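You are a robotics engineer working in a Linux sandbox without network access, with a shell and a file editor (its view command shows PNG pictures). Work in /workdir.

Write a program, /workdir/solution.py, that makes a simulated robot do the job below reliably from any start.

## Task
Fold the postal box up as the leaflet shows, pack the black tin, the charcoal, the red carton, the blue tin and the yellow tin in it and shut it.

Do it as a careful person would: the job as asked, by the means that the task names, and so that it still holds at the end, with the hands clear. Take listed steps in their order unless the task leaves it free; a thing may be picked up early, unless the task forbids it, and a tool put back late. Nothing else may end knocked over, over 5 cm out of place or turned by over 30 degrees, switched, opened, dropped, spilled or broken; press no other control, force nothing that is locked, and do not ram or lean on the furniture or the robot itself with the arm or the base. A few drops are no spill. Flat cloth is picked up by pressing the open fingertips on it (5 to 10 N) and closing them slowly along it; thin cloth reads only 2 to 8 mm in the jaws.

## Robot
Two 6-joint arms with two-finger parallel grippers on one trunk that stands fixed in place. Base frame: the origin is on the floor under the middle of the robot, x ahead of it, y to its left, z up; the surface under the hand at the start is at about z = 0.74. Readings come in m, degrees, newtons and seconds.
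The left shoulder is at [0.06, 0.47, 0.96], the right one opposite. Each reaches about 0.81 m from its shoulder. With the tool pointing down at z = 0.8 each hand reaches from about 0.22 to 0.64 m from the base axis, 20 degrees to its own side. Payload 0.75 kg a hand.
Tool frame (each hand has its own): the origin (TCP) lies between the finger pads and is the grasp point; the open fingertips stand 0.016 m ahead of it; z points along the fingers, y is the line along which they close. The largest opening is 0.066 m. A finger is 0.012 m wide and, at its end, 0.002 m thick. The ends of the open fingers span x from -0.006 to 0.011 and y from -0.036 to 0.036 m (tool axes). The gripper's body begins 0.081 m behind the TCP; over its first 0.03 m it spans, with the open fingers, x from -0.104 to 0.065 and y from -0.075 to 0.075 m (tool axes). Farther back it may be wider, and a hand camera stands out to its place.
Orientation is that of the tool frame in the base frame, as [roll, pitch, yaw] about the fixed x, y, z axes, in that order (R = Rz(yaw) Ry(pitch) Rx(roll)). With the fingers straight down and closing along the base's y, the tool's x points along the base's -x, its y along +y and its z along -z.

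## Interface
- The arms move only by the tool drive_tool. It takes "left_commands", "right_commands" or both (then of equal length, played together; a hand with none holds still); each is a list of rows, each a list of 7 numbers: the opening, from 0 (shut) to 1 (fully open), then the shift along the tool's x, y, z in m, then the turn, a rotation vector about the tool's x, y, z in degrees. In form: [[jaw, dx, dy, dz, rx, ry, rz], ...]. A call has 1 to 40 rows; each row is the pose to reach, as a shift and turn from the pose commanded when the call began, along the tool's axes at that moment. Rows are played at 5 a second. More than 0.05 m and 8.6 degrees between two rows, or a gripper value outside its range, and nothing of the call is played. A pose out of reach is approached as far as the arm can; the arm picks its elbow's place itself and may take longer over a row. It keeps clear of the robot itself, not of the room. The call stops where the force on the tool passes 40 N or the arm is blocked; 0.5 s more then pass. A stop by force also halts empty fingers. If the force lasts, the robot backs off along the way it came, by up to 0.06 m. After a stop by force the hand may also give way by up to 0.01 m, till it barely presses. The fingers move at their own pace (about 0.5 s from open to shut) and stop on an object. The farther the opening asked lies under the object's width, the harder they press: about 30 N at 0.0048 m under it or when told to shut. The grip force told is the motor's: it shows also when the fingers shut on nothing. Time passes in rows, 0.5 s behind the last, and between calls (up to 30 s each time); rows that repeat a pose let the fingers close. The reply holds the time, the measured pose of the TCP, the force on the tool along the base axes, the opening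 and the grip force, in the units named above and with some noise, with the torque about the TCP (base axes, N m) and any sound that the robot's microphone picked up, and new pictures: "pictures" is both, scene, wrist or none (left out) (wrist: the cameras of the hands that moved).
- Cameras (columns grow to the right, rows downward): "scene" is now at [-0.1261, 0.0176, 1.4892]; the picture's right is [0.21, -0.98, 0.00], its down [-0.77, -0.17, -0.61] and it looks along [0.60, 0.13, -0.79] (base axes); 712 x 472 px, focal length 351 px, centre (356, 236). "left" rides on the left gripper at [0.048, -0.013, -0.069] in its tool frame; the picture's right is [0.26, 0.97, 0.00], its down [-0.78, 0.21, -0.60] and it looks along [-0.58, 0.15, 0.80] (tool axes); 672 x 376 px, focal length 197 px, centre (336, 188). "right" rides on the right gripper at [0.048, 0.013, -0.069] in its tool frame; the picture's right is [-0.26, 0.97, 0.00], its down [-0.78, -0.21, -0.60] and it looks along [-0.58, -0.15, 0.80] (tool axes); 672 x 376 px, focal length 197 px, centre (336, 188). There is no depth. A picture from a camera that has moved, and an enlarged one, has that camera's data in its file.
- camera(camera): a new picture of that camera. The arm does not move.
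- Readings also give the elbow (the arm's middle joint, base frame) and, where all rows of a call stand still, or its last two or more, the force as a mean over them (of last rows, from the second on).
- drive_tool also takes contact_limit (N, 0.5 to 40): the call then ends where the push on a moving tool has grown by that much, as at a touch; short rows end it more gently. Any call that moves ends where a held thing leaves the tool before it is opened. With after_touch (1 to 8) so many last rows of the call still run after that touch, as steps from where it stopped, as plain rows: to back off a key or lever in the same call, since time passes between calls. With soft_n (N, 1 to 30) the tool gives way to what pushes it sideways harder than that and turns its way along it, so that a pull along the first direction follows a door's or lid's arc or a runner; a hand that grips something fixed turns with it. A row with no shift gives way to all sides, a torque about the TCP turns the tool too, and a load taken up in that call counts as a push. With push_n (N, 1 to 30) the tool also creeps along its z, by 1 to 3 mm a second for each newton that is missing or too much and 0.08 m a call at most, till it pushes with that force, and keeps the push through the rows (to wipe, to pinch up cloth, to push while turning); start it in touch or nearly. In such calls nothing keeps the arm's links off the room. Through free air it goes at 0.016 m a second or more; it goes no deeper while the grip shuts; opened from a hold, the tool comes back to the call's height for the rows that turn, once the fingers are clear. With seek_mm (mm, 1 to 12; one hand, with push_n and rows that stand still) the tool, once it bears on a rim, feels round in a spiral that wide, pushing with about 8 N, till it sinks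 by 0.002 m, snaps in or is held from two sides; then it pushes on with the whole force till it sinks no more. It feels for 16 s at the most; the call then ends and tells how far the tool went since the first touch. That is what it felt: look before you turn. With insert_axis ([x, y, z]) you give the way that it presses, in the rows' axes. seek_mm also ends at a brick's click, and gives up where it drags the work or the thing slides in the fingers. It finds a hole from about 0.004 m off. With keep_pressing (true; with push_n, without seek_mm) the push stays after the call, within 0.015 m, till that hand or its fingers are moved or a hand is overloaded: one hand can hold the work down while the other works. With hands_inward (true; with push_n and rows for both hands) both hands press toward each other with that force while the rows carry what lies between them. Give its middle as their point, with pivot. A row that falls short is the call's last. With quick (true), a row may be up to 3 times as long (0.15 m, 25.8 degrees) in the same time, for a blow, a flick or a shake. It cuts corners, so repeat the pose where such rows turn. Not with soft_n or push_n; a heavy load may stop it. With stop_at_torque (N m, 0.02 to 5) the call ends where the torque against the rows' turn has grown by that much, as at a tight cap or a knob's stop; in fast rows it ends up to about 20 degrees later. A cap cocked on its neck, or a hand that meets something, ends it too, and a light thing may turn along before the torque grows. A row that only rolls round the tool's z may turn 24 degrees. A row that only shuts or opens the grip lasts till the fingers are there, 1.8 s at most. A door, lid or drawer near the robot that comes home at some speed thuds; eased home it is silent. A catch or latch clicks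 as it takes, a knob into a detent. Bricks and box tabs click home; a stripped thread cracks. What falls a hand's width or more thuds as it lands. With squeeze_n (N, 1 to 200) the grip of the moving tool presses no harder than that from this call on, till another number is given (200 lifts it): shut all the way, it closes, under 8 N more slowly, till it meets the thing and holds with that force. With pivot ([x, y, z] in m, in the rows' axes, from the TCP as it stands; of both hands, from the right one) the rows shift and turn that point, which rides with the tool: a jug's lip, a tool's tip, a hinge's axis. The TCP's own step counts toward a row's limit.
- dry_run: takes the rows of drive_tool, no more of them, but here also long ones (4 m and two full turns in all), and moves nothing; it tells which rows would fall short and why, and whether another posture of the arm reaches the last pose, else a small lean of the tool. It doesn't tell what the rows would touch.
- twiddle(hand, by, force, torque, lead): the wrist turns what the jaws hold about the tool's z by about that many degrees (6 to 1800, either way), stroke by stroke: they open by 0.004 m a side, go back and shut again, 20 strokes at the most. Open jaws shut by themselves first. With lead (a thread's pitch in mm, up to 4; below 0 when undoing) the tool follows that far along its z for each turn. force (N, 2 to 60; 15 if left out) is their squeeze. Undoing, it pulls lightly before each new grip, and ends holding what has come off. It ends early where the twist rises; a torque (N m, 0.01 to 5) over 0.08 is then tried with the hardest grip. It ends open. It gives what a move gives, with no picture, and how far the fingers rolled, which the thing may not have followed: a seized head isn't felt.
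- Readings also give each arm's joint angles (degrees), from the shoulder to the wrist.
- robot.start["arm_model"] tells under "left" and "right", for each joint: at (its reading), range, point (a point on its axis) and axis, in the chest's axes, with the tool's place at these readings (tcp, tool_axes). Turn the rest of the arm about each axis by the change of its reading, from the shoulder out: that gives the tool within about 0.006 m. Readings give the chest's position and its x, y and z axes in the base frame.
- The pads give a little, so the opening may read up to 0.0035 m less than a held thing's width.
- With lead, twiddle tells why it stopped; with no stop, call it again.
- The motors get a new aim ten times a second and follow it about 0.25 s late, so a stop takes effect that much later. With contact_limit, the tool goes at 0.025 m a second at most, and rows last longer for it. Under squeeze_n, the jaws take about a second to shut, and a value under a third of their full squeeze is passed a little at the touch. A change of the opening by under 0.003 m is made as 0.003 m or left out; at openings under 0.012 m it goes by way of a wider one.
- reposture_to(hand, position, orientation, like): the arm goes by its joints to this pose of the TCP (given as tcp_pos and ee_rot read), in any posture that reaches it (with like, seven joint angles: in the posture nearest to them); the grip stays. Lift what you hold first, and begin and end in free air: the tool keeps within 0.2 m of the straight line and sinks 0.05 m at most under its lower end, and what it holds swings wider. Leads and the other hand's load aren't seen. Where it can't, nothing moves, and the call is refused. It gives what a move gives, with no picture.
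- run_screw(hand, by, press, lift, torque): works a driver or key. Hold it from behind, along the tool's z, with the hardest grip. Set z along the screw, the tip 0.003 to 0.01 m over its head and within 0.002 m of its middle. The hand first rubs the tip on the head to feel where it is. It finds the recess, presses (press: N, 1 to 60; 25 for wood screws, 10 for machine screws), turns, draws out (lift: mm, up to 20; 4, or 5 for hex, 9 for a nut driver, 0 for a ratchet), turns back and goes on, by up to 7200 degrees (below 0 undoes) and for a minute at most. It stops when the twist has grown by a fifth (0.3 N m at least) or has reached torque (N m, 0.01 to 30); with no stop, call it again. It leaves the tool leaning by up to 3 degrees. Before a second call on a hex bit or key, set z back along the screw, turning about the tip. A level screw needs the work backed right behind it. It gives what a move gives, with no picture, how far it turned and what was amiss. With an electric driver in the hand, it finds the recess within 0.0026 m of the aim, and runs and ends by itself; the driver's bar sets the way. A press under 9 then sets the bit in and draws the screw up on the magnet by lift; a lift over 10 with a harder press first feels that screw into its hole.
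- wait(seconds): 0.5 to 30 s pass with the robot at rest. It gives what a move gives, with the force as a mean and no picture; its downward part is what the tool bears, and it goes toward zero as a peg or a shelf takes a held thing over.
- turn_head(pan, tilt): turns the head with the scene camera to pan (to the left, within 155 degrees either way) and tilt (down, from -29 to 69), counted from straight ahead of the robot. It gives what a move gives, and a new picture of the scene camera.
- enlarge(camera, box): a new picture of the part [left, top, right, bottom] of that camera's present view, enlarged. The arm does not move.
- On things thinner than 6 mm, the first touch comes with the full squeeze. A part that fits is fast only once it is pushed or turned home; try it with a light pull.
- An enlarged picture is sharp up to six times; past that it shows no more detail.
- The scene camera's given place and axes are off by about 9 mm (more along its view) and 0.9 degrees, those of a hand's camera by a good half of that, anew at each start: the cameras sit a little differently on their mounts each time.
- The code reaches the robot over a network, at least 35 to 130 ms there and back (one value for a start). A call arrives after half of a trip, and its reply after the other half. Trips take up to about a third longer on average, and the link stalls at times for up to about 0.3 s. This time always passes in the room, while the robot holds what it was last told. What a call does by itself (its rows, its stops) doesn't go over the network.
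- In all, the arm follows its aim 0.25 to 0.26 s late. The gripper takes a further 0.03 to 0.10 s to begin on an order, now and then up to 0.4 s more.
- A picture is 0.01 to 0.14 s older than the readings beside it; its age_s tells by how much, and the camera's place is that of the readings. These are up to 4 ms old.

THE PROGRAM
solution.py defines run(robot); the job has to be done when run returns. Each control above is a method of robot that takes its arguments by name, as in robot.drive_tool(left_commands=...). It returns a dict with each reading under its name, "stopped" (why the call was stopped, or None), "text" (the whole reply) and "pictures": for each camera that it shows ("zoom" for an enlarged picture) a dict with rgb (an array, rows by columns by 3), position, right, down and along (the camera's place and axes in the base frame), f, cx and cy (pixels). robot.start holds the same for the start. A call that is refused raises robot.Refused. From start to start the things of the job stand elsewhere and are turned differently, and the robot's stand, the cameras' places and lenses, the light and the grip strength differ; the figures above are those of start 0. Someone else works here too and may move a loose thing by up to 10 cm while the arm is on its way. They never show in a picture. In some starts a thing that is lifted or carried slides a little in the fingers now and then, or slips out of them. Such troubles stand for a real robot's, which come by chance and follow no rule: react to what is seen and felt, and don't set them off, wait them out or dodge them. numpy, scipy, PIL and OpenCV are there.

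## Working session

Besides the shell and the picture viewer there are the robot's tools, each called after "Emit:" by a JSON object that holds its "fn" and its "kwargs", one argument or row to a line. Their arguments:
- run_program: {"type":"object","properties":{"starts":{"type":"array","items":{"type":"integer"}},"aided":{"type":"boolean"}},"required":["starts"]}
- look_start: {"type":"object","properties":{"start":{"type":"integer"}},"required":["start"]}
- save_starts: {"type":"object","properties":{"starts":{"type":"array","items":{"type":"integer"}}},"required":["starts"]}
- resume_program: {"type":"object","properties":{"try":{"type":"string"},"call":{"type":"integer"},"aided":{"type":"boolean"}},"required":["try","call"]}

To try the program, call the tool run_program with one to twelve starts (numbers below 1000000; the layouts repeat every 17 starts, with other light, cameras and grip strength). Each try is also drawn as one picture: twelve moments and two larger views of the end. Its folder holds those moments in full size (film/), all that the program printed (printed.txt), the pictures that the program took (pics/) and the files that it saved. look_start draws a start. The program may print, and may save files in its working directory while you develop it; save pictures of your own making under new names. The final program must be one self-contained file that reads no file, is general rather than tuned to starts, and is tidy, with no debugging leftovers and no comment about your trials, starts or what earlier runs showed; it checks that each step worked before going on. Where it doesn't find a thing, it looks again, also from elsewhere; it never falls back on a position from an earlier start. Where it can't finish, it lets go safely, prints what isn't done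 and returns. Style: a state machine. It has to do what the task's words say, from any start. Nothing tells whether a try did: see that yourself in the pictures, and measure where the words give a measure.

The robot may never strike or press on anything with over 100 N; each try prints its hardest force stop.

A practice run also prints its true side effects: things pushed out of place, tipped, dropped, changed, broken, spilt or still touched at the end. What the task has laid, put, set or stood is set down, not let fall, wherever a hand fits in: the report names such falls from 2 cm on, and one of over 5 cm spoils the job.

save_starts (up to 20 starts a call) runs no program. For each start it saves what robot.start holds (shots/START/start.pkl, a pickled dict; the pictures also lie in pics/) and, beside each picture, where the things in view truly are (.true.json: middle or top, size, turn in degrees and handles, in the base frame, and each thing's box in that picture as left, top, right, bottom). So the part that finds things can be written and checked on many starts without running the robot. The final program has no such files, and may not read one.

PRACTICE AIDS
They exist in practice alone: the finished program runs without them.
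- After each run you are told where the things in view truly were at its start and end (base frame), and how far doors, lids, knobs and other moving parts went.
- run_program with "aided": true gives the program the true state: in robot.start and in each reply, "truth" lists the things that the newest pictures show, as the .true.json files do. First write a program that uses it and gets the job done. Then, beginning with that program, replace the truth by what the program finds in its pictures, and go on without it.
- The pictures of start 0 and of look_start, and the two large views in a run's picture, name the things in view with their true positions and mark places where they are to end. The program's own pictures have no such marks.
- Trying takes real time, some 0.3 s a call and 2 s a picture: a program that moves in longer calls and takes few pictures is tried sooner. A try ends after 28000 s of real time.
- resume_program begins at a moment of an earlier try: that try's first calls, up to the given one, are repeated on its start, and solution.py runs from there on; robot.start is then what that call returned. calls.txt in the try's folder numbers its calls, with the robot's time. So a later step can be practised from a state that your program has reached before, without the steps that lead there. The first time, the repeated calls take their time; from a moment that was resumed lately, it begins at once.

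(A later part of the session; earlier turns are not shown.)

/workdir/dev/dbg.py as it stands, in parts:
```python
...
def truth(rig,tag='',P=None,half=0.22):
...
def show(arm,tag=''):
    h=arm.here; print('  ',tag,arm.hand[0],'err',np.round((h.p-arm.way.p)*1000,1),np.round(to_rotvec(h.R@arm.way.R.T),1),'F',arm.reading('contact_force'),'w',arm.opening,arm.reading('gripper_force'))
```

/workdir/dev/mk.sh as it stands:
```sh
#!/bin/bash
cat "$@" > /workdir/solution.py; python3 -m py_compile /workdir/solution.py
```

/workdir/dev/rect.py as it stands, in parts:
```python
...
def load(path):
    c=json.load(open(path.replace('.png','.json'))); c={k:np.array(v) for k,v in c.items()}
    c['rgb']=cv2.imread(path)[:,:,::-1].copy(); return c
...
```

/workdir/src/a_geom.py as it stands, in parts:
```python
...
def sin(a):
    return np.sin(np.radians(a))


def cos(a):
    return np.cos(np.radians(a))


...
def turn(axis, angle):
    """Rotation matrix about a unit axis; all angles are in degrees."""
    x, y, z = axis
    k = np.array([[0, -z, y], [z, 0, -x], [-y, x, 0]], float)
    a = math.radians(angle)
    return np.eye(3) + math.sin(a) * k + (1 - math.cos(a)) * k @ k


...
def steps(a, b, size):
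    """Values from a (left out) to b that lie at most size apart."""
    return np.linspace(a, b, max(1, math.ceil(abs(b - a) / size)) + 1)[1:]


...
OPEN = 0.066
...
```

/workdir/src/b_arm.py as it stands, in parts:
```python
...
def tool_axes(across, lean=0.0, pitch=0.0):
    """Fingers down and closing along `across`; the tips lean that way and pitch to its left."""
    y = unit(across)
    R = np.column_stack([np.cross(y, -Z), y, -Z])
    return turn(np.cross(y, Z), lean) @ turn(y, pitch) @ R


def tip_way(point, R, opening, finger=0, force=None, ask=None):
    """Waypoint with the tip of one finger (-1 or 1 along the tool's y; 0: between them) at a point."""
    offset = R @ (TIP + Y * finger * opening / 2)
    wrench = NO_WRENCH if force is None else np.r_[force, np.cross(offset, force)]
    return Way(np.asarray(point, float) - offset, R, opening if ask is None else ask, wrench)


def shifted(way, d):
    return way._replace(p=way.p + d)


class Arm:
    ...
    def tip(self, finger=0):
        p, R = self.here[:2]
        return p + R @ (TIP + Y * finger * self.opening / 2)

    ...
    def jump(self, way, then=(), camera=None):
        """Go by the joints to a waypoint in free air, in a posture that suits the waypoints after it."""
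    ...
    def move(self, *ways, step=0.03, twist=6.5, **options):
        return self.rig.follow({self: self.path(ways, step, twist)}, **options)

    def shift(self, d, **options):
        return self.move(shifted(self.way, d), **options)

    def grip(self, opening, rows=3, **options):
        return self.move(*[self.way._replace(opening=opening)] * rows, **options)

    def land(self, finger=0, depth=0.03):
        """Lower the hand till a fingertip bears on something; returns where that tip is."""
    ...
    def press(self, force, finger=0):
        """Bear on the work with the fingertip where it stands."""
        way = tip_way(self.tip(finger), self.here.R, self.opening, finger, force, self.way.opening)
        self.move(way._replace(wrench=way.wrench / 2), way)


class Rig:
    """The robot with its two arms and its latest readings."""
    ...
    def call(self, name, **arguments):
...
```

```bash
cd /workdir && ls -la . src dev && wc -l src/* dev/*
```

```text
.:
total 60
drwxr-xr-x  9 agent agent  4096 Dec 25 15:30 .
drwxr-xr-x 22 root  root   4096 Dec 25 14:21 ..
drwxr-xr-x  2 agent agent  4096 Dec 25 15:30 __pycache__
drwxr-xr-x  2 agent agent  4096 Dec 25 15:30 dev
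drwxr-xr-x  2 agent agent  4096 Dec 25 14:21 pics
drwxr-xr-x 29 agent agent  4096 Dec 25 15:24 runs
drwxr-xr-x 19 agent agent  4096 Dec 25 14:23 shots
-rw-r--r--  1 agent agent 17910 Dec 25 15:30 solution.py
drwxr-xr-x  2 agent agent  4096 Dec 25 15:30 src
drwxr-xr-x  3 agent agent  4096 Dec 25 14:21 start0

dev:
total 108
drwxr-xr-x 2 agent agent 4096 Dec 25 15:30 .
drwxr-xr-x 9 agent agent 4096 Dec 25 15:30 ..
-rw-r--r-- 1 agent agent 1872 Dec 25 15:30 dbg.py
-rw-r--r-- 1 agent agent 1138 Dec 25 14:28 e1.py
-rw-r--r-- 1 agent agent 2241 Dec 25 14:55 e10.py
-rw-r--r-- 1 agent agent  754 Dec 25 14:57 e11.py
-rw-r--r-- 1 agent agent 1970 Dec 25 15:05 e12.py
-rw-r--r-- 1 agent agent 1777 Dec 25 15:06 e13.py
-rw-r--r-- 1 agent agent 1241 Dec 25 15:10 e14.py
-rw-r--r-- 1 agent agent 1010 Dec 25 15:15 e15.py
-rw-r--r-- 1 agent agent 1967 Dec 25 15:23 e16.py
-rw-r--r-- 1 agent agent  979 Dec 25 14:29 e2.py
-rw-r--r-- 1 agent agent 1120 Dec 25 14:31 e3.py
-rw-r--r-- 1 agent agent 1453 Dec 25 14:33 e4.py
-rw-r--r-- 1 agent agent  837 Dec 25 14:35 e5.py
-rw-r--r-- 1 agent agent 1096 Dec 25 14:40 e6.py
-rw-r--r-- 1 agent agent 1091 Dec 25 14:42 e7.py
-rw-r--r-- 1 agent agent 1871 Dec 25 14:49 e8.py
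-rw-r--r-- 1 agent agent 1905 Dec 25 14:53 e9.py
-rw-r--r-- 1 agent agent 1900 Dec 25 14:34 kin.py
-rw-r--r-- 1 agent agent 3822 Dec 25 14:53 lib0.py
-rwxr-xr-x 1 agent agent   88 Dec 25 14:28 mk.sh
-rw-r--r-- 1 agent agent  459 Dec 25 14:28 mont.py
-rw-r--r-- 1 agent agent 1129 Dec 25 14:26 rect.py
-rw-r--r-- 1 agent agent 5618 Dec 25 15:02 rig1.py
-rw-r--r-- 1 agent agent 3276 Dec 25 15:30 s1.py

src:
total 24
drwxr-xr-x 2 agent agent 4096 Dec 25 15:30 .
drwxr-xr-x 9 agent agent 4096 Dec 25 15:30 ..
-rw-r--r-- 1 agent agent 3685 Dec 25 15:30 a_geom.py
-rw-r--r-- 1 agent agent 9077 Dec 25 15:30 b_arm.py
  116 src/a_geom.py
  208 src/b_arm.py
   28 dev/dbg.py
   19 dev/e1.py
   43 dev/e10.py
   15 dev/e11.py
   33 dev/e12.py
   30 dev/e13.py
   20 dev/e14.py
   19 dev/e15.py
   33 dev/e16.py
   17 dev/e2.py
   19 dev/e3.py
   25 dev/e4.py
   16 dev/e5.py
   18 dev/e6.py
   20 dev/e7.py
   32 dev/e8.py
   33 dev/e9.py
   36 dev/kin.py
   68 dev/lib0.py
    2 dev/mk.sh
   12 dev/mont.py
   21 dev/rect.py
  109 dev/rig1.py
   54 dev/s1.py
 1046 total
```

```bash
cd /workdir && cat src/a_geom.py src/b_arm.py dev/dbg.py dev/s1.py
```

```text
import math
import re
from collections import namedtuple

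import cv2
import numpy as np
from scipy.optimize import least_squares
from scipy.spatial.transform import Rotation

# ---------------------------------------------------------------- geometry

X, Y, Z = np.eye(3)


def sin(a):
    return np.sin(np.radians(a))


def cos(a):
    return np.cos(np.radians(a))


def unit(v):
    v = np.asarray(v, float)
    return v / np.linalg.norm(v)


def turn(axis, angle):
    """Rotation matrix about a unit axis; all angles are in degrees."""
    x, y, z = axis
    k = np.array([[0, -z, y], [z, 0, -x], [-y, x, 0]], float)
    a = math.radians(angle)
    return np.eye(3) + math.sin(a) * k + (1 - math.cos(a)) * k @ k


def from_rotvec(v):
    return Rotation.from_rotvec(np.asarray(v, float), degrees=True).as_matrix()


def to_rotvec(R):
    return Rotation.from_matrix(R).as_rotvec(degrees=True)


def wrap(a):
    return (a + 180) % 360 - 180


def steps(a, b, size):
    """Values from a (left out) to b that lie at most size apart."""
    return np.linspace(a, b, max(1, math.ceil(abs(b - a) / size)) + 1)[1:]


# -------------------------------------------------------------- kinematics

SHOULDER = {'left': np.array([0.06, 0.47, 0.96]), 'right': np.array([0.06, -0.47, 0.96])}
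MIRROR = {'left': -1, 'right': 1}
UPPER_ARM, FOREARM, HAND = np.array([0.0595, 0, 0.3]), 0.3, 0.1998
JOINT_RANGE = np.array([[-172, 172], [-100, 68], [4, 174], [-172, 172], [-102, 123], [-170, 170]], float)
JOINT_STIFFNESS = np.array([150, 260, 220, 30, 128, 15.0])
REACH = 0.592
OPEN = 0.066
TIP = np.array([0.0025, 0, 0.0155])


def forward(hand, q):
    m = MIRROR[hand]
    R = turn(Z, m * q[0]) @ turn(Y, q[1])
    elbow = SHOULDER[hand] + R @ UPPER_ARM
    R = R @ turn(Y, q[2])
    wrist = elbow + R[:, 2] * FOREARM
    R = R @ turn(Z, m * q[3]) @ turn(Y, q[4]) @ turn(Z, m * q[5])
    return wrist + R[:, 2] * HAND, R


def stretch(hand, p, R):
    """Distance from the shoulder to the wrist for a tool pose."""
    return np.linalg.norm(p - R[:, 2] * HAND - SHOULDER[hand])


def inverse(hand, p, R, near=None):
    m = MIRROR[hand]
    w = p - R[:, 2] * HAND - SHOULDER[hand]
    upper = np.linalg.norm(UPPER_ARM)
    bend = math.degrees(math.atan2(UPPER_ARM[0], UPPER_ARM[2]))
    el = math.acos(np.clip((w @ w - upper ** 2 - FOREARM ** 2) / (2 * upper * FOREARM), -1, 1))
    lean = math.atan2(math.hypot(w[0], w[1]), w[2]) - math.atan2(FOREARM * math.sin(el), upper + FOREARM * math.cos(el))
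    q1, q2, q3 = math.degrees(math.atan2(w[1], w[0])), math.degrees(lean) - bend, math.degrees(el) + bend
    M = (turn(Z, q1) @ turn(Y, q2 + q3)).T @ R
    q4, q5, q6 = np.degrees([math.atan2(M[1, 2], M[0, 2]), math.acos(np.clip(M[2, 2], -1, 1)),
                             math.atan2(M[2, 1], -M[2, 0])])
    q = np.array([m * q1, q2, q3, m * q4, q5, m * q6])
    if near is None:
        return q
    flipped = np.array([*q[:3], wrap(q[3] + 180), -q5, wrap(q[5] + 180)])
    return min(q, flipped, key=lambda c: np.abs(c - near).sum())


def jacobian(hand, q):
    p, R = forward(hand, q)
    J = np.zeros((6, 6))
    for k in range(6):
        p1, R1 = forward(hand, q + 0.01 * np.eye(6)[k])
        J[:3, k] = (p1 - p) / math.radians(0.01)
        D = R1 @ R.T
        J[3:, k] = np.array([D[2, 1], D[0, 2], D[1, 0]]) / math.radians(0.01)
    return J


def joint_lag(hand, q):
    """Sag of the joints and half the width of their friction band, in degrees."""
    p, R = forward(hand, q)
    r = np.hypot(*(p - 0.7 * HAND * R[:, 2] - SHOULDER[hand])[:2])
    return (np.array([-0.02, 0.03 + 2.85 * r, 0.3, 0, 0, 0]),
            np.array([0.13, 0.78 + 0.95 * r, 0.35, 0.25, 0.33, 0.2]))


# -------------------------------------------------------------------- arms

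class Setback(Exception):
    """A step went wrong; the hands have to get clear and the step be tried again."""


# A waypoint: tool position and axes, opening to ask for, and the wrench the tool is to exert.
Way = namedtuple('Way', 'p R opening wrench')
NO_WRENCH = np.zeros(6)


def tool_axes(across, lean=0.0, pitch=0.0):
    """Fingers down and closing along `across`; the tips lean that way and pitch to its left."""
    y = unit(across)
    R = np.column_stack([np.cross(y, -Z), y, -Z])
    return turn(np.cross(y, Z), lean) @ turn(y, pitch) @ R


def tip_way(point, R, opening, finger=0, force=None, ask=None):
    """Waypoint with the tip of one finger (-1 or 1 along the tool's y; 0: between them) at a point."""
    offset = R @ (TIP + Y * finger * opening / 2)
    wrench = NO_WRENCH if force is None else np.r_[force, np.cross(offset, force)]
    return Way(np.asarray(point, float) - offset, R, opening if ask is None else ask, wrench)


def shifted(way, d):
    return way._replace(p=way.p + d)


class Arm:
    """One arm. Its soft joints trail their aim, so each aim is led by the expected lag.

    Waypoints are given for a tool whose y axis may point either way along the
    closing line; `flip` tells which of the two the wrist really takes.
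    """

    def __init__(self, rig, hand):
        self.rig, self.hand = rig, hand
        self.flip = np.eye(3)
        self.aim = self.read()
        self.load = np.zeros(6)
        self.way = Way(*self.aim, self.opening, NO_WRENCH)

    def reading(self, name):
        return self.rig.readings[self.hand + '_' + name]

    def read(self):
        return (np.array(self.reading('tcp_pos')),
                Rotation.from_euler('xyz', self.reading('ee_rot'), degrees=True).as_matrix())

    @property
    def opening(self):
        return self.reading('width')

    @property
    def joints(self):
        return inverse(self.hand, *self.read(), np.delete(self.reading('joint angles'), 2))

    @property
    def here(self):
        """The measured pose as a waypoint."""
        p, R = self.read()
        return Way(p + R @ TIP - R @ self.flip @ TIP, R @ self.flip, self.way.opening, NO_WRENCH)

    def tip(self, finger=0):
        p, R = self.here[:2]
        return p + R @ (TIP + Y * finger * self.opening / 2)

    def real(self, way, flip=None):
        R = way.R @ (self.flip if flip is None else flip)
        return way.p + way.R @ TIP - R @ TIP, R

    def strain(self, ways, flip):
        """How near the waypoints come to the ends of the joints and the reach; over 0 is too near."""
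        worst, q = -1e3, None
        for way in ways:
            p, R = self.real(way, flip)
            last, q = q, inverse(self.hand, p, R, q)
            jump = 0 if last is None else np.abs(q - last)[[3, 5]].max()
            worst = max(worst, (JOINT_RANGE[:, 0] - q).max(), (q - JOINT_RANGE[:, 1]).max(), jump - 200,
                        (stretch(self.hand, p, R) - REACH) * 3000)
        return worst

    def best_flip(self, ways, camera=None):
        """The way round of the wrist for these waypoints; camera is the side for the hand's camera."""
        def cost(flip):
            side = 0 if camera is None else -25 * np.sign((ways[0].R @ flip)[:, 0] @ camera)
            roll = max(abs(inverse(self.hand, *self.real(w, flip))[5]) for w in ways)
            return 1000 * (self.strain(ways, flip) > 0) + 4 * side + roll
        return min(np.eye(3), turn(Z, 180), key=cost)

    def jump(self, way, then=(), camera=None):
        """Go by the joints to a waypoint in free air, in a posture that suits the waypoints after it."""
        flip = self.best_flip([way, *then], camera)
        if self.strain([way, *then], flip) > 0:
            raise Setback(f'out of the {self.hand} arm\'s reach')
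        p, R = self.real(way, flip)
        q = inverse(self.hand, p, R)
        self.rig.call('reposture_to', hand=self.hand, position=p.tolist(), like=np.insert(q, 2, 0).tolist(),
                      orientation=Rotation.from_matrix(R).as_euler('xyz', degrees=True).tolist())
        self.flip, self.aim, self.load = flip, (p, R), np.zeros(6)
        self.way = way._replace(opening=self.way.opening, wrench=NO_WRENCH)

    def path(self, ways, step=0.03, twist=6.5):
        """The waypoints with more put between them, one for each row."""
        out, a = [], self.way
        for b in ways:
            v = to_rotvec(a.R.T @ b.R)
            n = max(1, math.ceil(max(np.linalg.norm(b.p - a.p) / step, np.linalg.norm(v) / twist)))
            for k in range(1, n + 1):
                t = k / n
                out.append(Way(a.p + t * (b.p - a.p), a.R @ from_rotvec(t * v),
                               a.opening + t * (b.opening - a.opening), a.wrench + t * (b.wrench - a.wrench)))
            a = b
        return out

    def lead(self, path):
        """The aims that make the arm follow a path."""
        q = self.joints
        aim = inverse(self.hand, *self.aim, q) - self.load
        aims = []
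        for way in path:
            goal = inverse(self.hand, *self.real(way), q)
            sag, play = joint_lag(self.hand, goal)
            moving = np.clip(np.abs(goal - q) / 0.12, 0, 1)
            resting = np.clip(aim, goal - sag - play, goal - sag + play)
            aim = moving * (goal - sag + play * np.sign(goal - q)) + (1 - moving) * resting
            q = np.where(moving >= 1, goal, q)
            self.load = np.degrees(jacobian(self.hand, goal).T @ way.wrench / JOINT_STIFFNESS) \
                if way.wrench.any() else np.zeros(6)
            aims.append((*forward(self.hand, aim + self.load), way.opening))
        self.way = path[-1]
        return aims

    def move(self, *ways, step=0.03, twist=6.5, **options):
        return self.rig.follow({self: self.path(ways, step, twist)}, **options)

    def shift(self, d, **options):
        return self.move(shifted(self.way, d), **options)

    def grip(self, opening, rows=3, **options):
        return self.move(*[self.way._replace(opening=opening)] * rows, **options)

    def land(self, finger=0, depth=0.03):
        """Lower the hand till a fingertip bears on something; returns where that tip is."""
        for _ in range(math.ceil(depth / 0.005)):
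            before = self.tip(finger)[2]
            self.shift(-0.005 * Z, step=0.0025)
            if self.here.p[2] - self.way.p[2] > 0.003 and before - self.tip(finger)[2] < 0.0025:
                self.way = self.here
                return self.tip(finger)
        raise Setback('felt nothing under the finger')

    def press(self, force, finger=0):
        """Bear on the work with the fingertip where it stands."""
        way = tip_way(self.tip(finger), self.here.R, self.opening, finger, force, self.way.opening)
        self.move(way._replace(wrench=way.wrench / 2), way)


class Rig:
    """The robot with its two arms and its latest readings."""

    def __init__(self, robot):
        self.robot, self.readings = robot, robot.start
        self.left, self.right = Arm(self, 'left'), Arm(self, 'right')
        self.sounds = []

    def call(self, name, **arguments):
        try:
            reply = getattr(self.robot, name)(**arguments)
        except self.robot.Refused as refusal:
            raise Setback(f'{name} was refused: {refusal}')
        if 'left_tcp_pos' in reply:
            self.readings = reply
        self.note(name, reply)
        return reply

    def note(self, name, reply):
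        pass

    def follow(self, paths, **options):
        """Play the arms' paths together."""
        n = max(len(path) for path in paths.values())
        aims = {arm: [arm.aim] + arm.lead(path + path[-1:] * (n - len(path))) for arm, path in paths.items()}
        rows = {arm: [] for arm in paths}
        for k in range(n):
            moves = {arm: (a[k + 1][0] - a[k][0], to_rotvec(a[k][1].T @ a[k + 1][1])) for arm, a in aims.items()}
            parts = max(1, *(math.ceil(max(np.linalg.norm(d) / 0.049, np.linalg.norm(v) / 8.4))
                             for d, v in moves.values()))
            for arm, (d, v) in moves.items():
                p, R = aims[arm][k][:2]
                rows[arm] += [(p + d * i / parts, R @ from_rotvec(v * i / parts), aims[arm][k + 1][2])
                              for i in range(1, parts + 1)]
        for start in range(0, len(next(iter(rows.values()))), 40):
            commands = {}
            for arm, all_rows in rows.items():
                p0, R0 = arm.aim
                part = all_rows[start:start + 40]
                commands[arm.hand + '_commands'] = [
                    [float(np.clip(w / OPEN, 0, 1)), *(R0.T @ (p - p0)).tolist(), *to_rotvec(R0.T @ R).tolist()]
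                    for p, R, w in part]
                arm.aim = part[-1][:2]
            reply = self.call('drive_tool', **commands, **options)
            if reply['stopped'] or 'out of reach' in reply['text']:
                raise Setback(reply['stopped'] or 'a hand fell short of its path')
        return reply


import pickle
np.set_printoptions(precision=4, suppress=True, linewidth=200)
LOG=[]
def _note(self,name,reply):
    for l in reply['text'].split('\n'):
        if l and not l.startswith(('clock','left_','right_','chest','head pan','left joints allow','right joints allow','stops so far')): print('   TEXT',l[:200])
Rig.note=_note
class Box:
    def __init__(s,c,yaw): s.R=turn(Z,yaw); s.c=np.array([c[0],c[1],0.74]); s.x,s.y=s.R[:,0],s.R[:,1]; s.yaw=yaw
    def __call__(s,x,y,z=0.0): return s.c+s.R@[x,y,z]
def zoom(rig,P,half=0.2):
    c=rig.sc; d=np.array(P)-c['position']; z=d@c['along']
    u,v=c['cx']+c['f']*(d@c['right'])/z,c['cy']+c['f']*(d@c['down'])/z; w=c['f']*half/z
    return rig.robot.enlarge(camera='scene',box=[int(u-w),int(v-w*0.663),int(u+w),int(v+w*0.663)])
ANG={}
def truth(rig,tag='',P=None,half=0.22):
    if not hasattr(rig,'sc'): rig.sc=rig.robot.turn_head(pan=-12,tilt=55)['pictures']['scene']
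    if P is None: P=rig.box(0,0.03,0.03) if hasattr(rig,'box') else [0.42,-0.2,0.76]
    T=zoom(rig,P,half)['truth']; T=T['things'] if isinstance(T,dict) else T; out=[]
    for t in T:
        if t['name']=='postal box': rig.box=Box(t['centre'],t['yaw']); out.append(f"box {t['centre']} {t['yaw']} tilt {t['tilt']}")
        elif t['name'].startswith('postal box ') and 'now' in t:
            n=t['name'][11:].replace('right ','R').replace('left ','L').replace('front ear','FE').replace('back ear','BE').replace(' wall','')
            if abs(t['now']-ANG.get(n,0))>0.7: out.append(f"{n}={t['now']}"); ANG[n]=t['now']
    rig.T={t['name']:t for t in T}
    print(tag,f"t={rig.readings['clock']}",', '.join(out)); return rig.box
def show(arm,tag=''):
    h=arm.here; print('  ',tag,arm.hand[0],'err',np.round((h.p-arm.way.p)*1000,1),np.round(to_rotvec(h.R@arm.way.R.T),1),'F',arm.reading('contact_force'),'w',arm.opening,arm.reading('gripper_force'))
def lift_ear(rig,box,s):
    arm=rig.right; n=-box.y; end=box(s*0.119,0.1324)
    R=lambda lean: tool_axes(n,lean)
    A=end+n*0.061
    ways=[tip_way(A+Z*0.06,R(-7),OPEN,1),tip_way(A,R(-45),OPEN,1),tip_way(A,R(10),OPEN,1)]
    arm.jump(ways[0],ways[1:]); 
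    arm.move(tip_way(A+n*0.03+Z*0.03,R(9),OPEN,1),tip_way(end+n*0.03+Z*0.012,R(9),OPEN,-1))
    zb=arm.land(-1)[2]-0.003
    arm.move(tip_way(end+n*0.03+Z*0.015,R(9),OPEN,-1),tip_way(A+Z*0.018,R(-6),OPEN,1),tip_way(A+Z*0.011,R(-6),OPEN,1))
    A=arm.land(1); level=math.degrees(math.asin((A[2]-zb-0.0006)/OPEN)); print('zb',zb,'A',A,'level',level)
    pin=lambda lean,w,ask,f=22: tip_way(A,R(lean),w,1,-f*Z,ask)
    arm.move(pin(-4,OPEN,OPEN,8),pin(-2,OPEN,OPEN,14),pin(0,OPEN,OPEN,20),pin(level,OPEN,OPEN),pin(level,OPEN,OPEN))
    print('B',arm.tip(-1)-zb*Z)
    arm.move(*[pin(level,w,0.03) for w in (0.064,0.062,0.061,0.061,0.061,0.061)],squeeze_n=14); show(arm,'closed')
    a=arm.opening-0.0544
    def raised(e):
        u,v=a+0.0544*cos(e),0.0544*sin(e); return pin(level-math.degrees(math.atan2(v,u)),math.hypot(u,v),0.03,18)
    arm.move(*[raised(e) for e in steps(0,54,4)],*[raised(54)]*15); show(arm,'up'); truth(rig,'ear up')
    arm.move(*[raised(e) for e in steps(54,34,5)])
    arm.move(raised(34)._replace(opening=OPEN,wrench=NO_WRENCH),squeeze_n=200)
    arm.shift(Z*0.06)
    return zb
def wrench_side(rig,box,s,z0):
    arm=rig.right; n=-s*box.x; box.c[2]=z0
    hinge=box(s*0.0965,0.104,0.0015); P=box(s*0.1195,0.104,0.006); R=tool_axes(n)
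    def at(a,ask=0.02):
        Q=turn(np.cross(Z,n),a); return tip_way(hinge+Q@(P-hinge),Q@R,0.043,0,None,ask)
    arm.jump(shifted(at(0,OPEN),Z*0.07),[at(0),at(54)])
    arm.move(at(0,OPEN),step=0.02); arm.grip(0.02,6); show(arm,'ear gripped')
    arm.move(*[at(a) for a in steps(0,54,4)],*[at(54)]*20); show(arm,'wrench'); truth(rig,'wrench')
    arm.move(*[at(a) for a in steps(54,30,6)]); arm.grip(0.058); arm.shift(-arm.way.R[:,2]*0.06)
def fold_side(rig,box,s,z0):
    arm=rig.right; n=-s*box.x; box.c[2]=z0; root=box(s*0.0965,0.0,0.003); R=tool_axes(n,-1)
    def at(a,ask=0.0):
        Q=turn(np.cross(Z,n),a-90); return tip_way(root-Z*0.0015+Q@(Z*0.007),Q@tool_axes(n),0.0,0,None,ask)
    top=tip_way(root+n*0.008+Z*0.07,R,OPEN,1)
    arm.jump(top,[at(90),at(140)]); arm.move(top,shifted(top,-Z*0.062),step=0.02)
    A=arm.land(1); arm.press(-14*Z,1)
    arm.move(*[tip_way(A-n*0.006*(1-w/OPEN),tool_axes(n,-2-6*(1-w/OPEN)),w,1,-14*Z) for w in steps(OPEN,0.008,0.005)]); show(arm,'closed'); truth(rig,'closed')
    root=arm.tip(0)*[1,1,0]+Z*A[2]
    arm.move(at(90,0.012),at(90,0.012)); arm.grip(0,5); show(arm,'pinched'); truth(rig,'pinched')
    a0=90
    for a in (105,120,132,141):
        arm.move(*[at(b) for b in steps(a0,a,2.5)]); a0=a; show(arm,a); truth(rig,a)
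    rig.call('wait',seconds=6); show(arm); truth(rig,'held')
    arm.move(*[at(b) for b in steps(141,84,6)]); arm.grip(0.02); arm.shift(Z*0.07); truth(rig,'released')
def run(robot):
    rig=Rig(robot)
    rig.left.jump(tip_way([0.3,0.4,0.95],tool_axes(Y),OPEN)); rig.right.jump(tip_way([0.3,-0.3,0.9],tool_axes(Y),OPEN))
    for s in (1,-1):
        box=truth(rig)
        z0=lift_ear(rig,box,s)
        wrench_side(rig,truth(rig),s,z0)
        fold_side(rig,truth(rig),s,z0)
```

Emit:
{"fn": "run_program", "kwargs": {
  "starts": [2],
  "aided": true
}}

```text
start 2: the program crashed; ended at 47 s after 30 calls; force stops 0; side effects: none; picture: runs/028_start2/film.png
truly, at the start (base frame, m): postal box middle [0.443, -0.089, 0.741], turned -180.0 degrees; black tin middle [0.576, 0.196, 0.758], turned -84.0 degrees; postal box inside top [0.443, -0.091, 0.743], turned -180.0 degrees; charcoal middle [0.501, 0.197, 0.758], turned -91.0 degrees; red carton middle [0.436, 0.198, 0.757], turned -98.0 degrees; blue tin middle [0.371, 0.235, 0.758], turned -91.0 degrees; yellow tin middle [0.34, 0.165, 0.758], turned -91.0 degrees; picture ledge middle [0.505, 0.322, 0.748], turned 0.0 degrees; order board middle [0.456, 0.198, 0.744], turned -91.0 degrees; top rail middle [0.35, 0.4, 0.746], turned -90.0 degrees; easel upright middle [0.506, 0.413, 0.749], turned -90.0 degrees; easel foot middle [0.5, 0.47, 0.766], turned -90.0 degrees; postal box right side middle [0.323, -0.09, 0.741], turned to 0.0 degrees (shut 90.0, open 0.0); postal box right front ear middle [0.322, 0.017, 0.741], turned to -0.0 degrees (shut 90.0, open 0.0); postal box inner wall middle [0.442, 0.071, 0.741], turned to 0.0 degrees (shut 90.0, open 0.0); postal box right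 back ear middle [0.324, -0.195, 0.741], turned to 0.0 degrees (shut 90.0, open 0.0)
truly, at the end (base frame, m): postal box middle [0.452, -0.082, 0.742], turned 179.0 degrees; black tin middle [0.576, 0.196, 0.758], turned -84.0 degrees; postal box inside top [0.452, -0.084, 0.743], turned 179.0 degrees; charcoal middle [0.501, 0.197, 0.758], turned -91.0 degrees; red carton middle [0.436, 0.198, 0.757], turned -98.0 degrees; blue tin middle [0.371, 0.235, 0.758], turned -91.0 degrees; yellow tin middle [0.34, 0.165, 0.758], turned -91.0 degrees; postal box right back ear middle [0.339, -0.184, 0.763], turned to 24.8 degrees (shut 90.0, open 0.0); postal box back wall middle [0.451, -0.188, 0.742], turned to -0.0 degrees (shut 90.0, open 0.0); postal box right side middle [0.335, -0.081, 0.753], turned to 28.0 degrees (shut 90.0, open 0.0); postal box right lid wing middle [0.34, -0.291, 0.742], turned to 0.1 degrees (shut 90.0, open 0.0); postal box lid middle [0.45, -0.289, 0.741], turned to 0.0 degrees (shut 90.0, open 0.0); postal box left back ear middle [0.572, -0.189, 0.742], turned to 0.1 degrees (shut 90.0, open 0.0); top rail middle [0.35, 0.4, 0.746], turned -90.0 degrees; postal box lid flap middle [0.45, -0.385, 0.741], turned to -0.0 degrees (shut 90.0, open 0.0); postal box right front ear middle [0.336, 0.026, 0.753], turned to 0.0 degrees (shut 90.0, open 0.0)
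truly, parts that move: postal box right side turns from 90 (shut) to 0 (open) degrees: 0 at the start, 0 to 53.5 on the way, 28 at the end; postal box right front ear turns from 90 (shut) to 0 (open) degrees: -0 at the start, -0 to -0 on the way, 0 at the end; postal box inner wall turns from 90 (shut) to 0 (open) degrees: 0 at the start, 0 to 0 on the way, 0 at the end; postal box right back ear turns from 90 (shut) to 0 (open) degrees: 0 at the start, 0 to 53.5 on the way, 24.8 at the end; postal box right lid wing turns from 90 (shut) to 0 (open) degrees: 0 at the start, 0 to 0.1 on the way, 0.1 at the end; postal box lid turns from 90 (shut) to 0 (open) degrees: 0 at the start, -0.1 to 0 on the way, 0 at the end; postal box lid flap turns from 90 (shut) to 0 (open) degrees: 0 at the start, 0 to 0 on the way, -0 at the end; postal box back wall turns from 90 (shut) to 0 (open) degrees: -0 at the start, -0 to 0.1 on the way, -0 at the end
 t=3.7 box [0.443, -0.089, 0.741] -180.0 tilt 0
zb 0.7396715377150782 A [ 0.3256 -0.1587  0.743 ] level 2.3476318435908547
B [ 0.3265 -0.2261  0.0014]
   closed r err [-0.4 -2.5  0.4] [-0.4 -0.1 -0.1] F [-2.4, -4.3, 23.1] w 0.0577 12.3
   up r err [-4.3 -6.  -6.4] [-0.7  1.3 -1.3] F [-5.0, -13.5, 19.0] w 0.0515 11.6
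ear up t=26.5 box [0.443, -0.09, 0.742] -179.0 tilt 0, RBE=53.5
 t=30.3 box [0.446, -0.082, 0.742] -180.0 tilt 0, RBE=27.0
   ear gripped r err [-0.8 -0.5 -0.7] [-0.2  0.3 -0.1] F [4.5, 2.5, 4.2] w 0.0413 33.2
   wrench r err [-1.1  1.3  0.2] [ 0.8 -0.3  0.4] F [-9.3, -4.7, 3.1] w 0.0413 32.3
wrench t=43.2 box [0.45, -0.081, 0.743] 179.0 tilt 1, Rside=53.5
 t=47.1 box [0.452, -0.082, 0.742] 179.0 tilt 0, RBE=24.8, Rside=28.0
Traceback (most recent call last):
  File "solution.py", line 406, in run
    fold_side(rig,truth(rig),s,z0)
    ~~~~~~~~~^^^^^^^^^^^^^^^^^^^^^
  File "solution.py", line 389, in fold_side
    arm.jump(top,[at(90),at(140)]); arm.move(top,shifted(top,-Z*0.062),step=0.02)
    ~~~~~~~~^^^^^^^^^^^^^^^^^^^^^^
  File "solution.py", line 212, in jump
    raise Setback(f'out of the {self.hand} arm\'s reach')
<run_path>.Setback: out of the right arm's reach
```

View /workdir/start0/pics/000_scene.png

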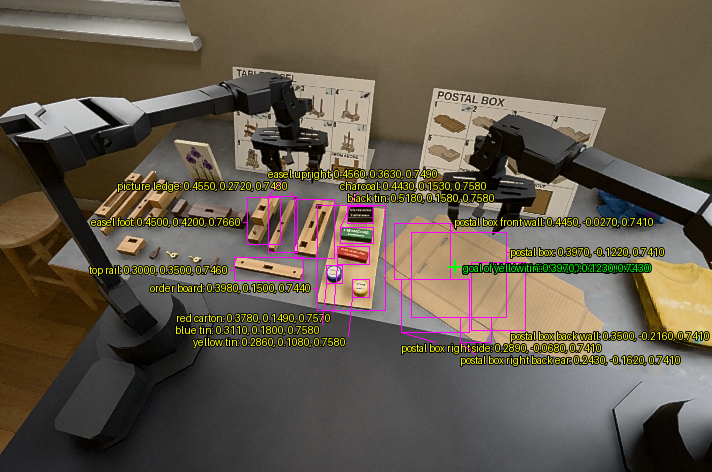

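```bash
cd /workdir && cat > /tmp/l.py <<'E'
import json,glob,numpy as np
for s in range(17):
    T={}
    for f in glob.glob(f'shots/{s}/pics/*.true.json'):
        j=json.load(open(f)); j=j['things'] if isinstance(j,dict) else j
        for t in j: T[t['name']]=t
    b=T['postal box']; o=T.get('order board')
    if not o: print(s,'no board'); continue
    c=np.array(b['centre'][:2]); oc=np.array(o['centre'][:2]); psi=(o['yaw']+90+90)%180-90
    ex=np.array([np.cos(np.radians(psi)),np.sin(np.radians(psi))]); ey=np.array([-ex[1],ex[0]])
    d=c-oc
    fh=oc-ey*0.125-ex*0.05
    g={n:T[n]['centre'][:2] for n in ('black tin','charcoal','red carton','blue tin','yellow tin') if n in T}
    print(s,'box',c,round((b['yaw'])%360-180),'board',oc,psi,'box rel',np.round([d@ex,d@ey],3),'left dist to hinge %.3f'%np.linalg.norm(fh-[0.06,0.47]),' goods L',[round(float(np.linalg.norm(np.array(v)-[0.06,0.47])),2) for v in g.values()],'R',[round(float(np.linalg.norm(np.array(v)-[0.06,-0.47])),2) for v in g.values()])
E
python3 /tmp/l.py; ls runs/028_start2 runs/028_start2/pics; cat runs/028_start2/calls.txt | cut -c1-100
```

```text
0 box [ 0.397 -0.122] -27 board [0.398 0.15 ] 4.0 box rel [-0.02  -0.271] left dist to hinge 0.538  goods L [0.55, 0.5, 0.45, 0.38, 0.43] R [0.78, 0.73, 0.7, 0.7, 0.62]
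1 no board
2 box [ 0.443 -0.089] 0 board [0.456 0.198] -1.0 box rel [-0.008 -0.287] left dist to hinge 0.525  goods L [0.58, 0.52, 0.46, 0.39, 0.41] R [0.84, 0.8, 0.77, 0.77, 0.69]
3 box [ 0.441 -0.193] 30 board [0.426 0.135] -1.0 box rel [ 0.021 -0.328] left dist to hinge 0.556  goods L [0.59, 0.53, 0.48, 0.41, 0.44] R [0.78, 0.73, 0.7, 0.7, 0.63]
4 no board
5 box [ 0.385 -0.185] -8 board [0.41  0.083] 2.0 box rel [-0.034 -0.267] left dist to hinge 0.597  goods L [0.61, 0.55, 0.51, 0.44, 0.49] R [0.73, 0.68, 0.64, 0.64, 0.57]
6 box [ 0.453 -0.114] 2 board [0.424 0.146] 1.0 box rel [ 0.024 -0.26 ] left dist to hinge 0.550  goods L [0.58, 0.52, 0.47, 0.4, 0.44] R [0.79, 0.74, 0.71, 0.71, 0.63]
7 box [ 0.452 -0.181] -18 board [0.43  0.133] 5.0 box rel [-0.005 -0.315] left dist to hinge 0.572  goods L [0.59, 0.53, 0.49, 0.42, 0.46] R [0.79, 0.74, 0.7, 0.69, 0.62]
8 no board
9 no board
10 no board
11 box [ 0.351 -0.198] -26 board [0.397 0.1  ] 2.0 box rel [-0.056 -0.296] left dist to hinge 0.576  goods L [0.59, 0.53, 0.49, 0.42, 0.46] R [0.73, 0.69, 0.65, 0.65, 0.58]
12 box [ 0.404 -0.151] -2 board [0.455 0.143] 7.0 box rel [-0.086 -0.286] left dist to hinge 0.582  goods L [0.6, 0.54, 0.5, 0.43, 0.47] R [0.81, 0.76, 0.72, 0.71, 0.63]
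13 no board
14 box [ 0.42  -0.142] 12 board [0.424 0.134] -2.0 box rel [ 0.006 -0.276] left dist to hinge 0.554  goods L [0.59, 0.53, 0.48, 0.41, 0.44] R [0.77, 0.73, 0.7, 0.7, 0.63]
15 box [ 0.428 -0.114] -1 board [0.431 0.142] -2.0 box rel [ 0.006 -0.256] left dist to hinge 0.551  goods L [0.59, 0.53, 0.48, 0.41, 0.44] R [0.78, 0.74, 0.71, 0.71, 0.64]
16 box [ 0.405 -0.167] 22 board [0.433 0.146] -6.0 box rel [ 0.005 -0.314] left dist to hinge 0.541  goods L [0.6, 0.53, 0.48, 0.4, 0.43] R [0.78, 0.74, 0.71, 0.72, 0.65]
runs/028_start2:
calls.txt
film
film.png
pics
printed.txt
solution.py

runs/028_start2/pics:
000_left.json
000_left.png
000_right.json
000_right.png
000_scene.json
000_scene.png
003_scene.json
003_scene.png
004_zoom.json
004_zoom.png
020_zoom.json
020_zoom.png
024_zoom.json
024_zoom.png
031_zoom.json
031_zoom.png
035_zoom.json
035_zoom.png
1 1.5 s reposture_to
2 3.7 s reposture_to
3 5.1 s turn_head
4 5.2 s enlarge
5 6.5 s reposture_to
6 7.9 s drive_tool
7 9.1 s drive_tool
8 10.3 s drive_tool
9 11.5 s drive_tool
10 13.1 s drive_tool
11 14.3 s drive_tool
12 15.5 s drive_tool
13 16.7 s drive_tool
14 18.3 s drive_tool
15 20.1 s drive_tool
16 26.5 s drive_tool
17 26.6 s enlarge
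18 28.0 s drive_tool
19 29.3 s drive_tool
20 30.3 s drive_tool
21 30.4 s enlarge
22 32.6 s reposture_to
23 34.0 s drive_tool
24 35.8 s drive_tool
25 43.2 s drive_tool
26 43.3 s enlarge
27 44.7 s drive_tool
28 45.9 s drive_tool
29 47.1 s drive_tool
30 47.1 s enlarge
```

```bash
cd /workdir && cat > dev/s2.py <<'E'
def fold_side(rig,box,s,z0,slide):
    arm=rig.right; n=-s*box.x; box.c[2]=z0; root=box(s*0.0965,0.0,0.003); R=tool_axes(n,-1)
    def at(a,ask=0.0):
        Q=turn(np.cross(Z,n),a-90); return tip_way(root-Z*0.0015+Q@(Z*0.007),Q@tool_axes(n),0.0,0,None,ask)
    top=tip_way(root+n*0.008+Z*0.07,R,OPEN,1)
    arm.jump(top,[at(90),shifted(at(140),slide)]); arm.move(top,shifted(top,-Z*0.062),step=0.02)
    A=arm.land(1); arm.press(-14*Z,1)
    arm.move(*[tip_way(A-n*0.006*(1-w/OPEN),tool_axes(n,-2-6*(1-w/OPEN)),w,1,-14*Z) for w in steps(OPEN,0.008,0.005)]); show(arm,'closed'); truth(rig,'closed')
    root=arm.tip(0)*[1,1,0]+Z*A[2]
    arm.move(at(90,0.012),at(90,0.012)); arm.grip(0,5); show(arm,'pinched'); truth(rig,'pinched')
    root=root+slide; arm.move(at(90),step=0.015); truth(rig,'slid')
    a0=90
    for a in (105,120,132,141):
        arm.move(*[at(b) for b in steps(a0,a,2.5)]); a0=a; show(arm,a); truth(rig,a)
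    rig.call('wait',seconds=6); show(arm); truth(rig,'held')
    arm.move(*[at(b) for b in steps(141,84,6)]); arm.grip(0.02); arm.shift(Z*0.07); truth(rig,'released')
def run(robot):
    rig=Rig(robot)
    fold_side(rig,truth(rig),1,0.7397,np.array([-0.06,-0.04,0]))
E
dev/mk.sh src/a_geom.py src/b_arm.py dev/dbg.py dev/s2.py
```

```text
(no output)
```

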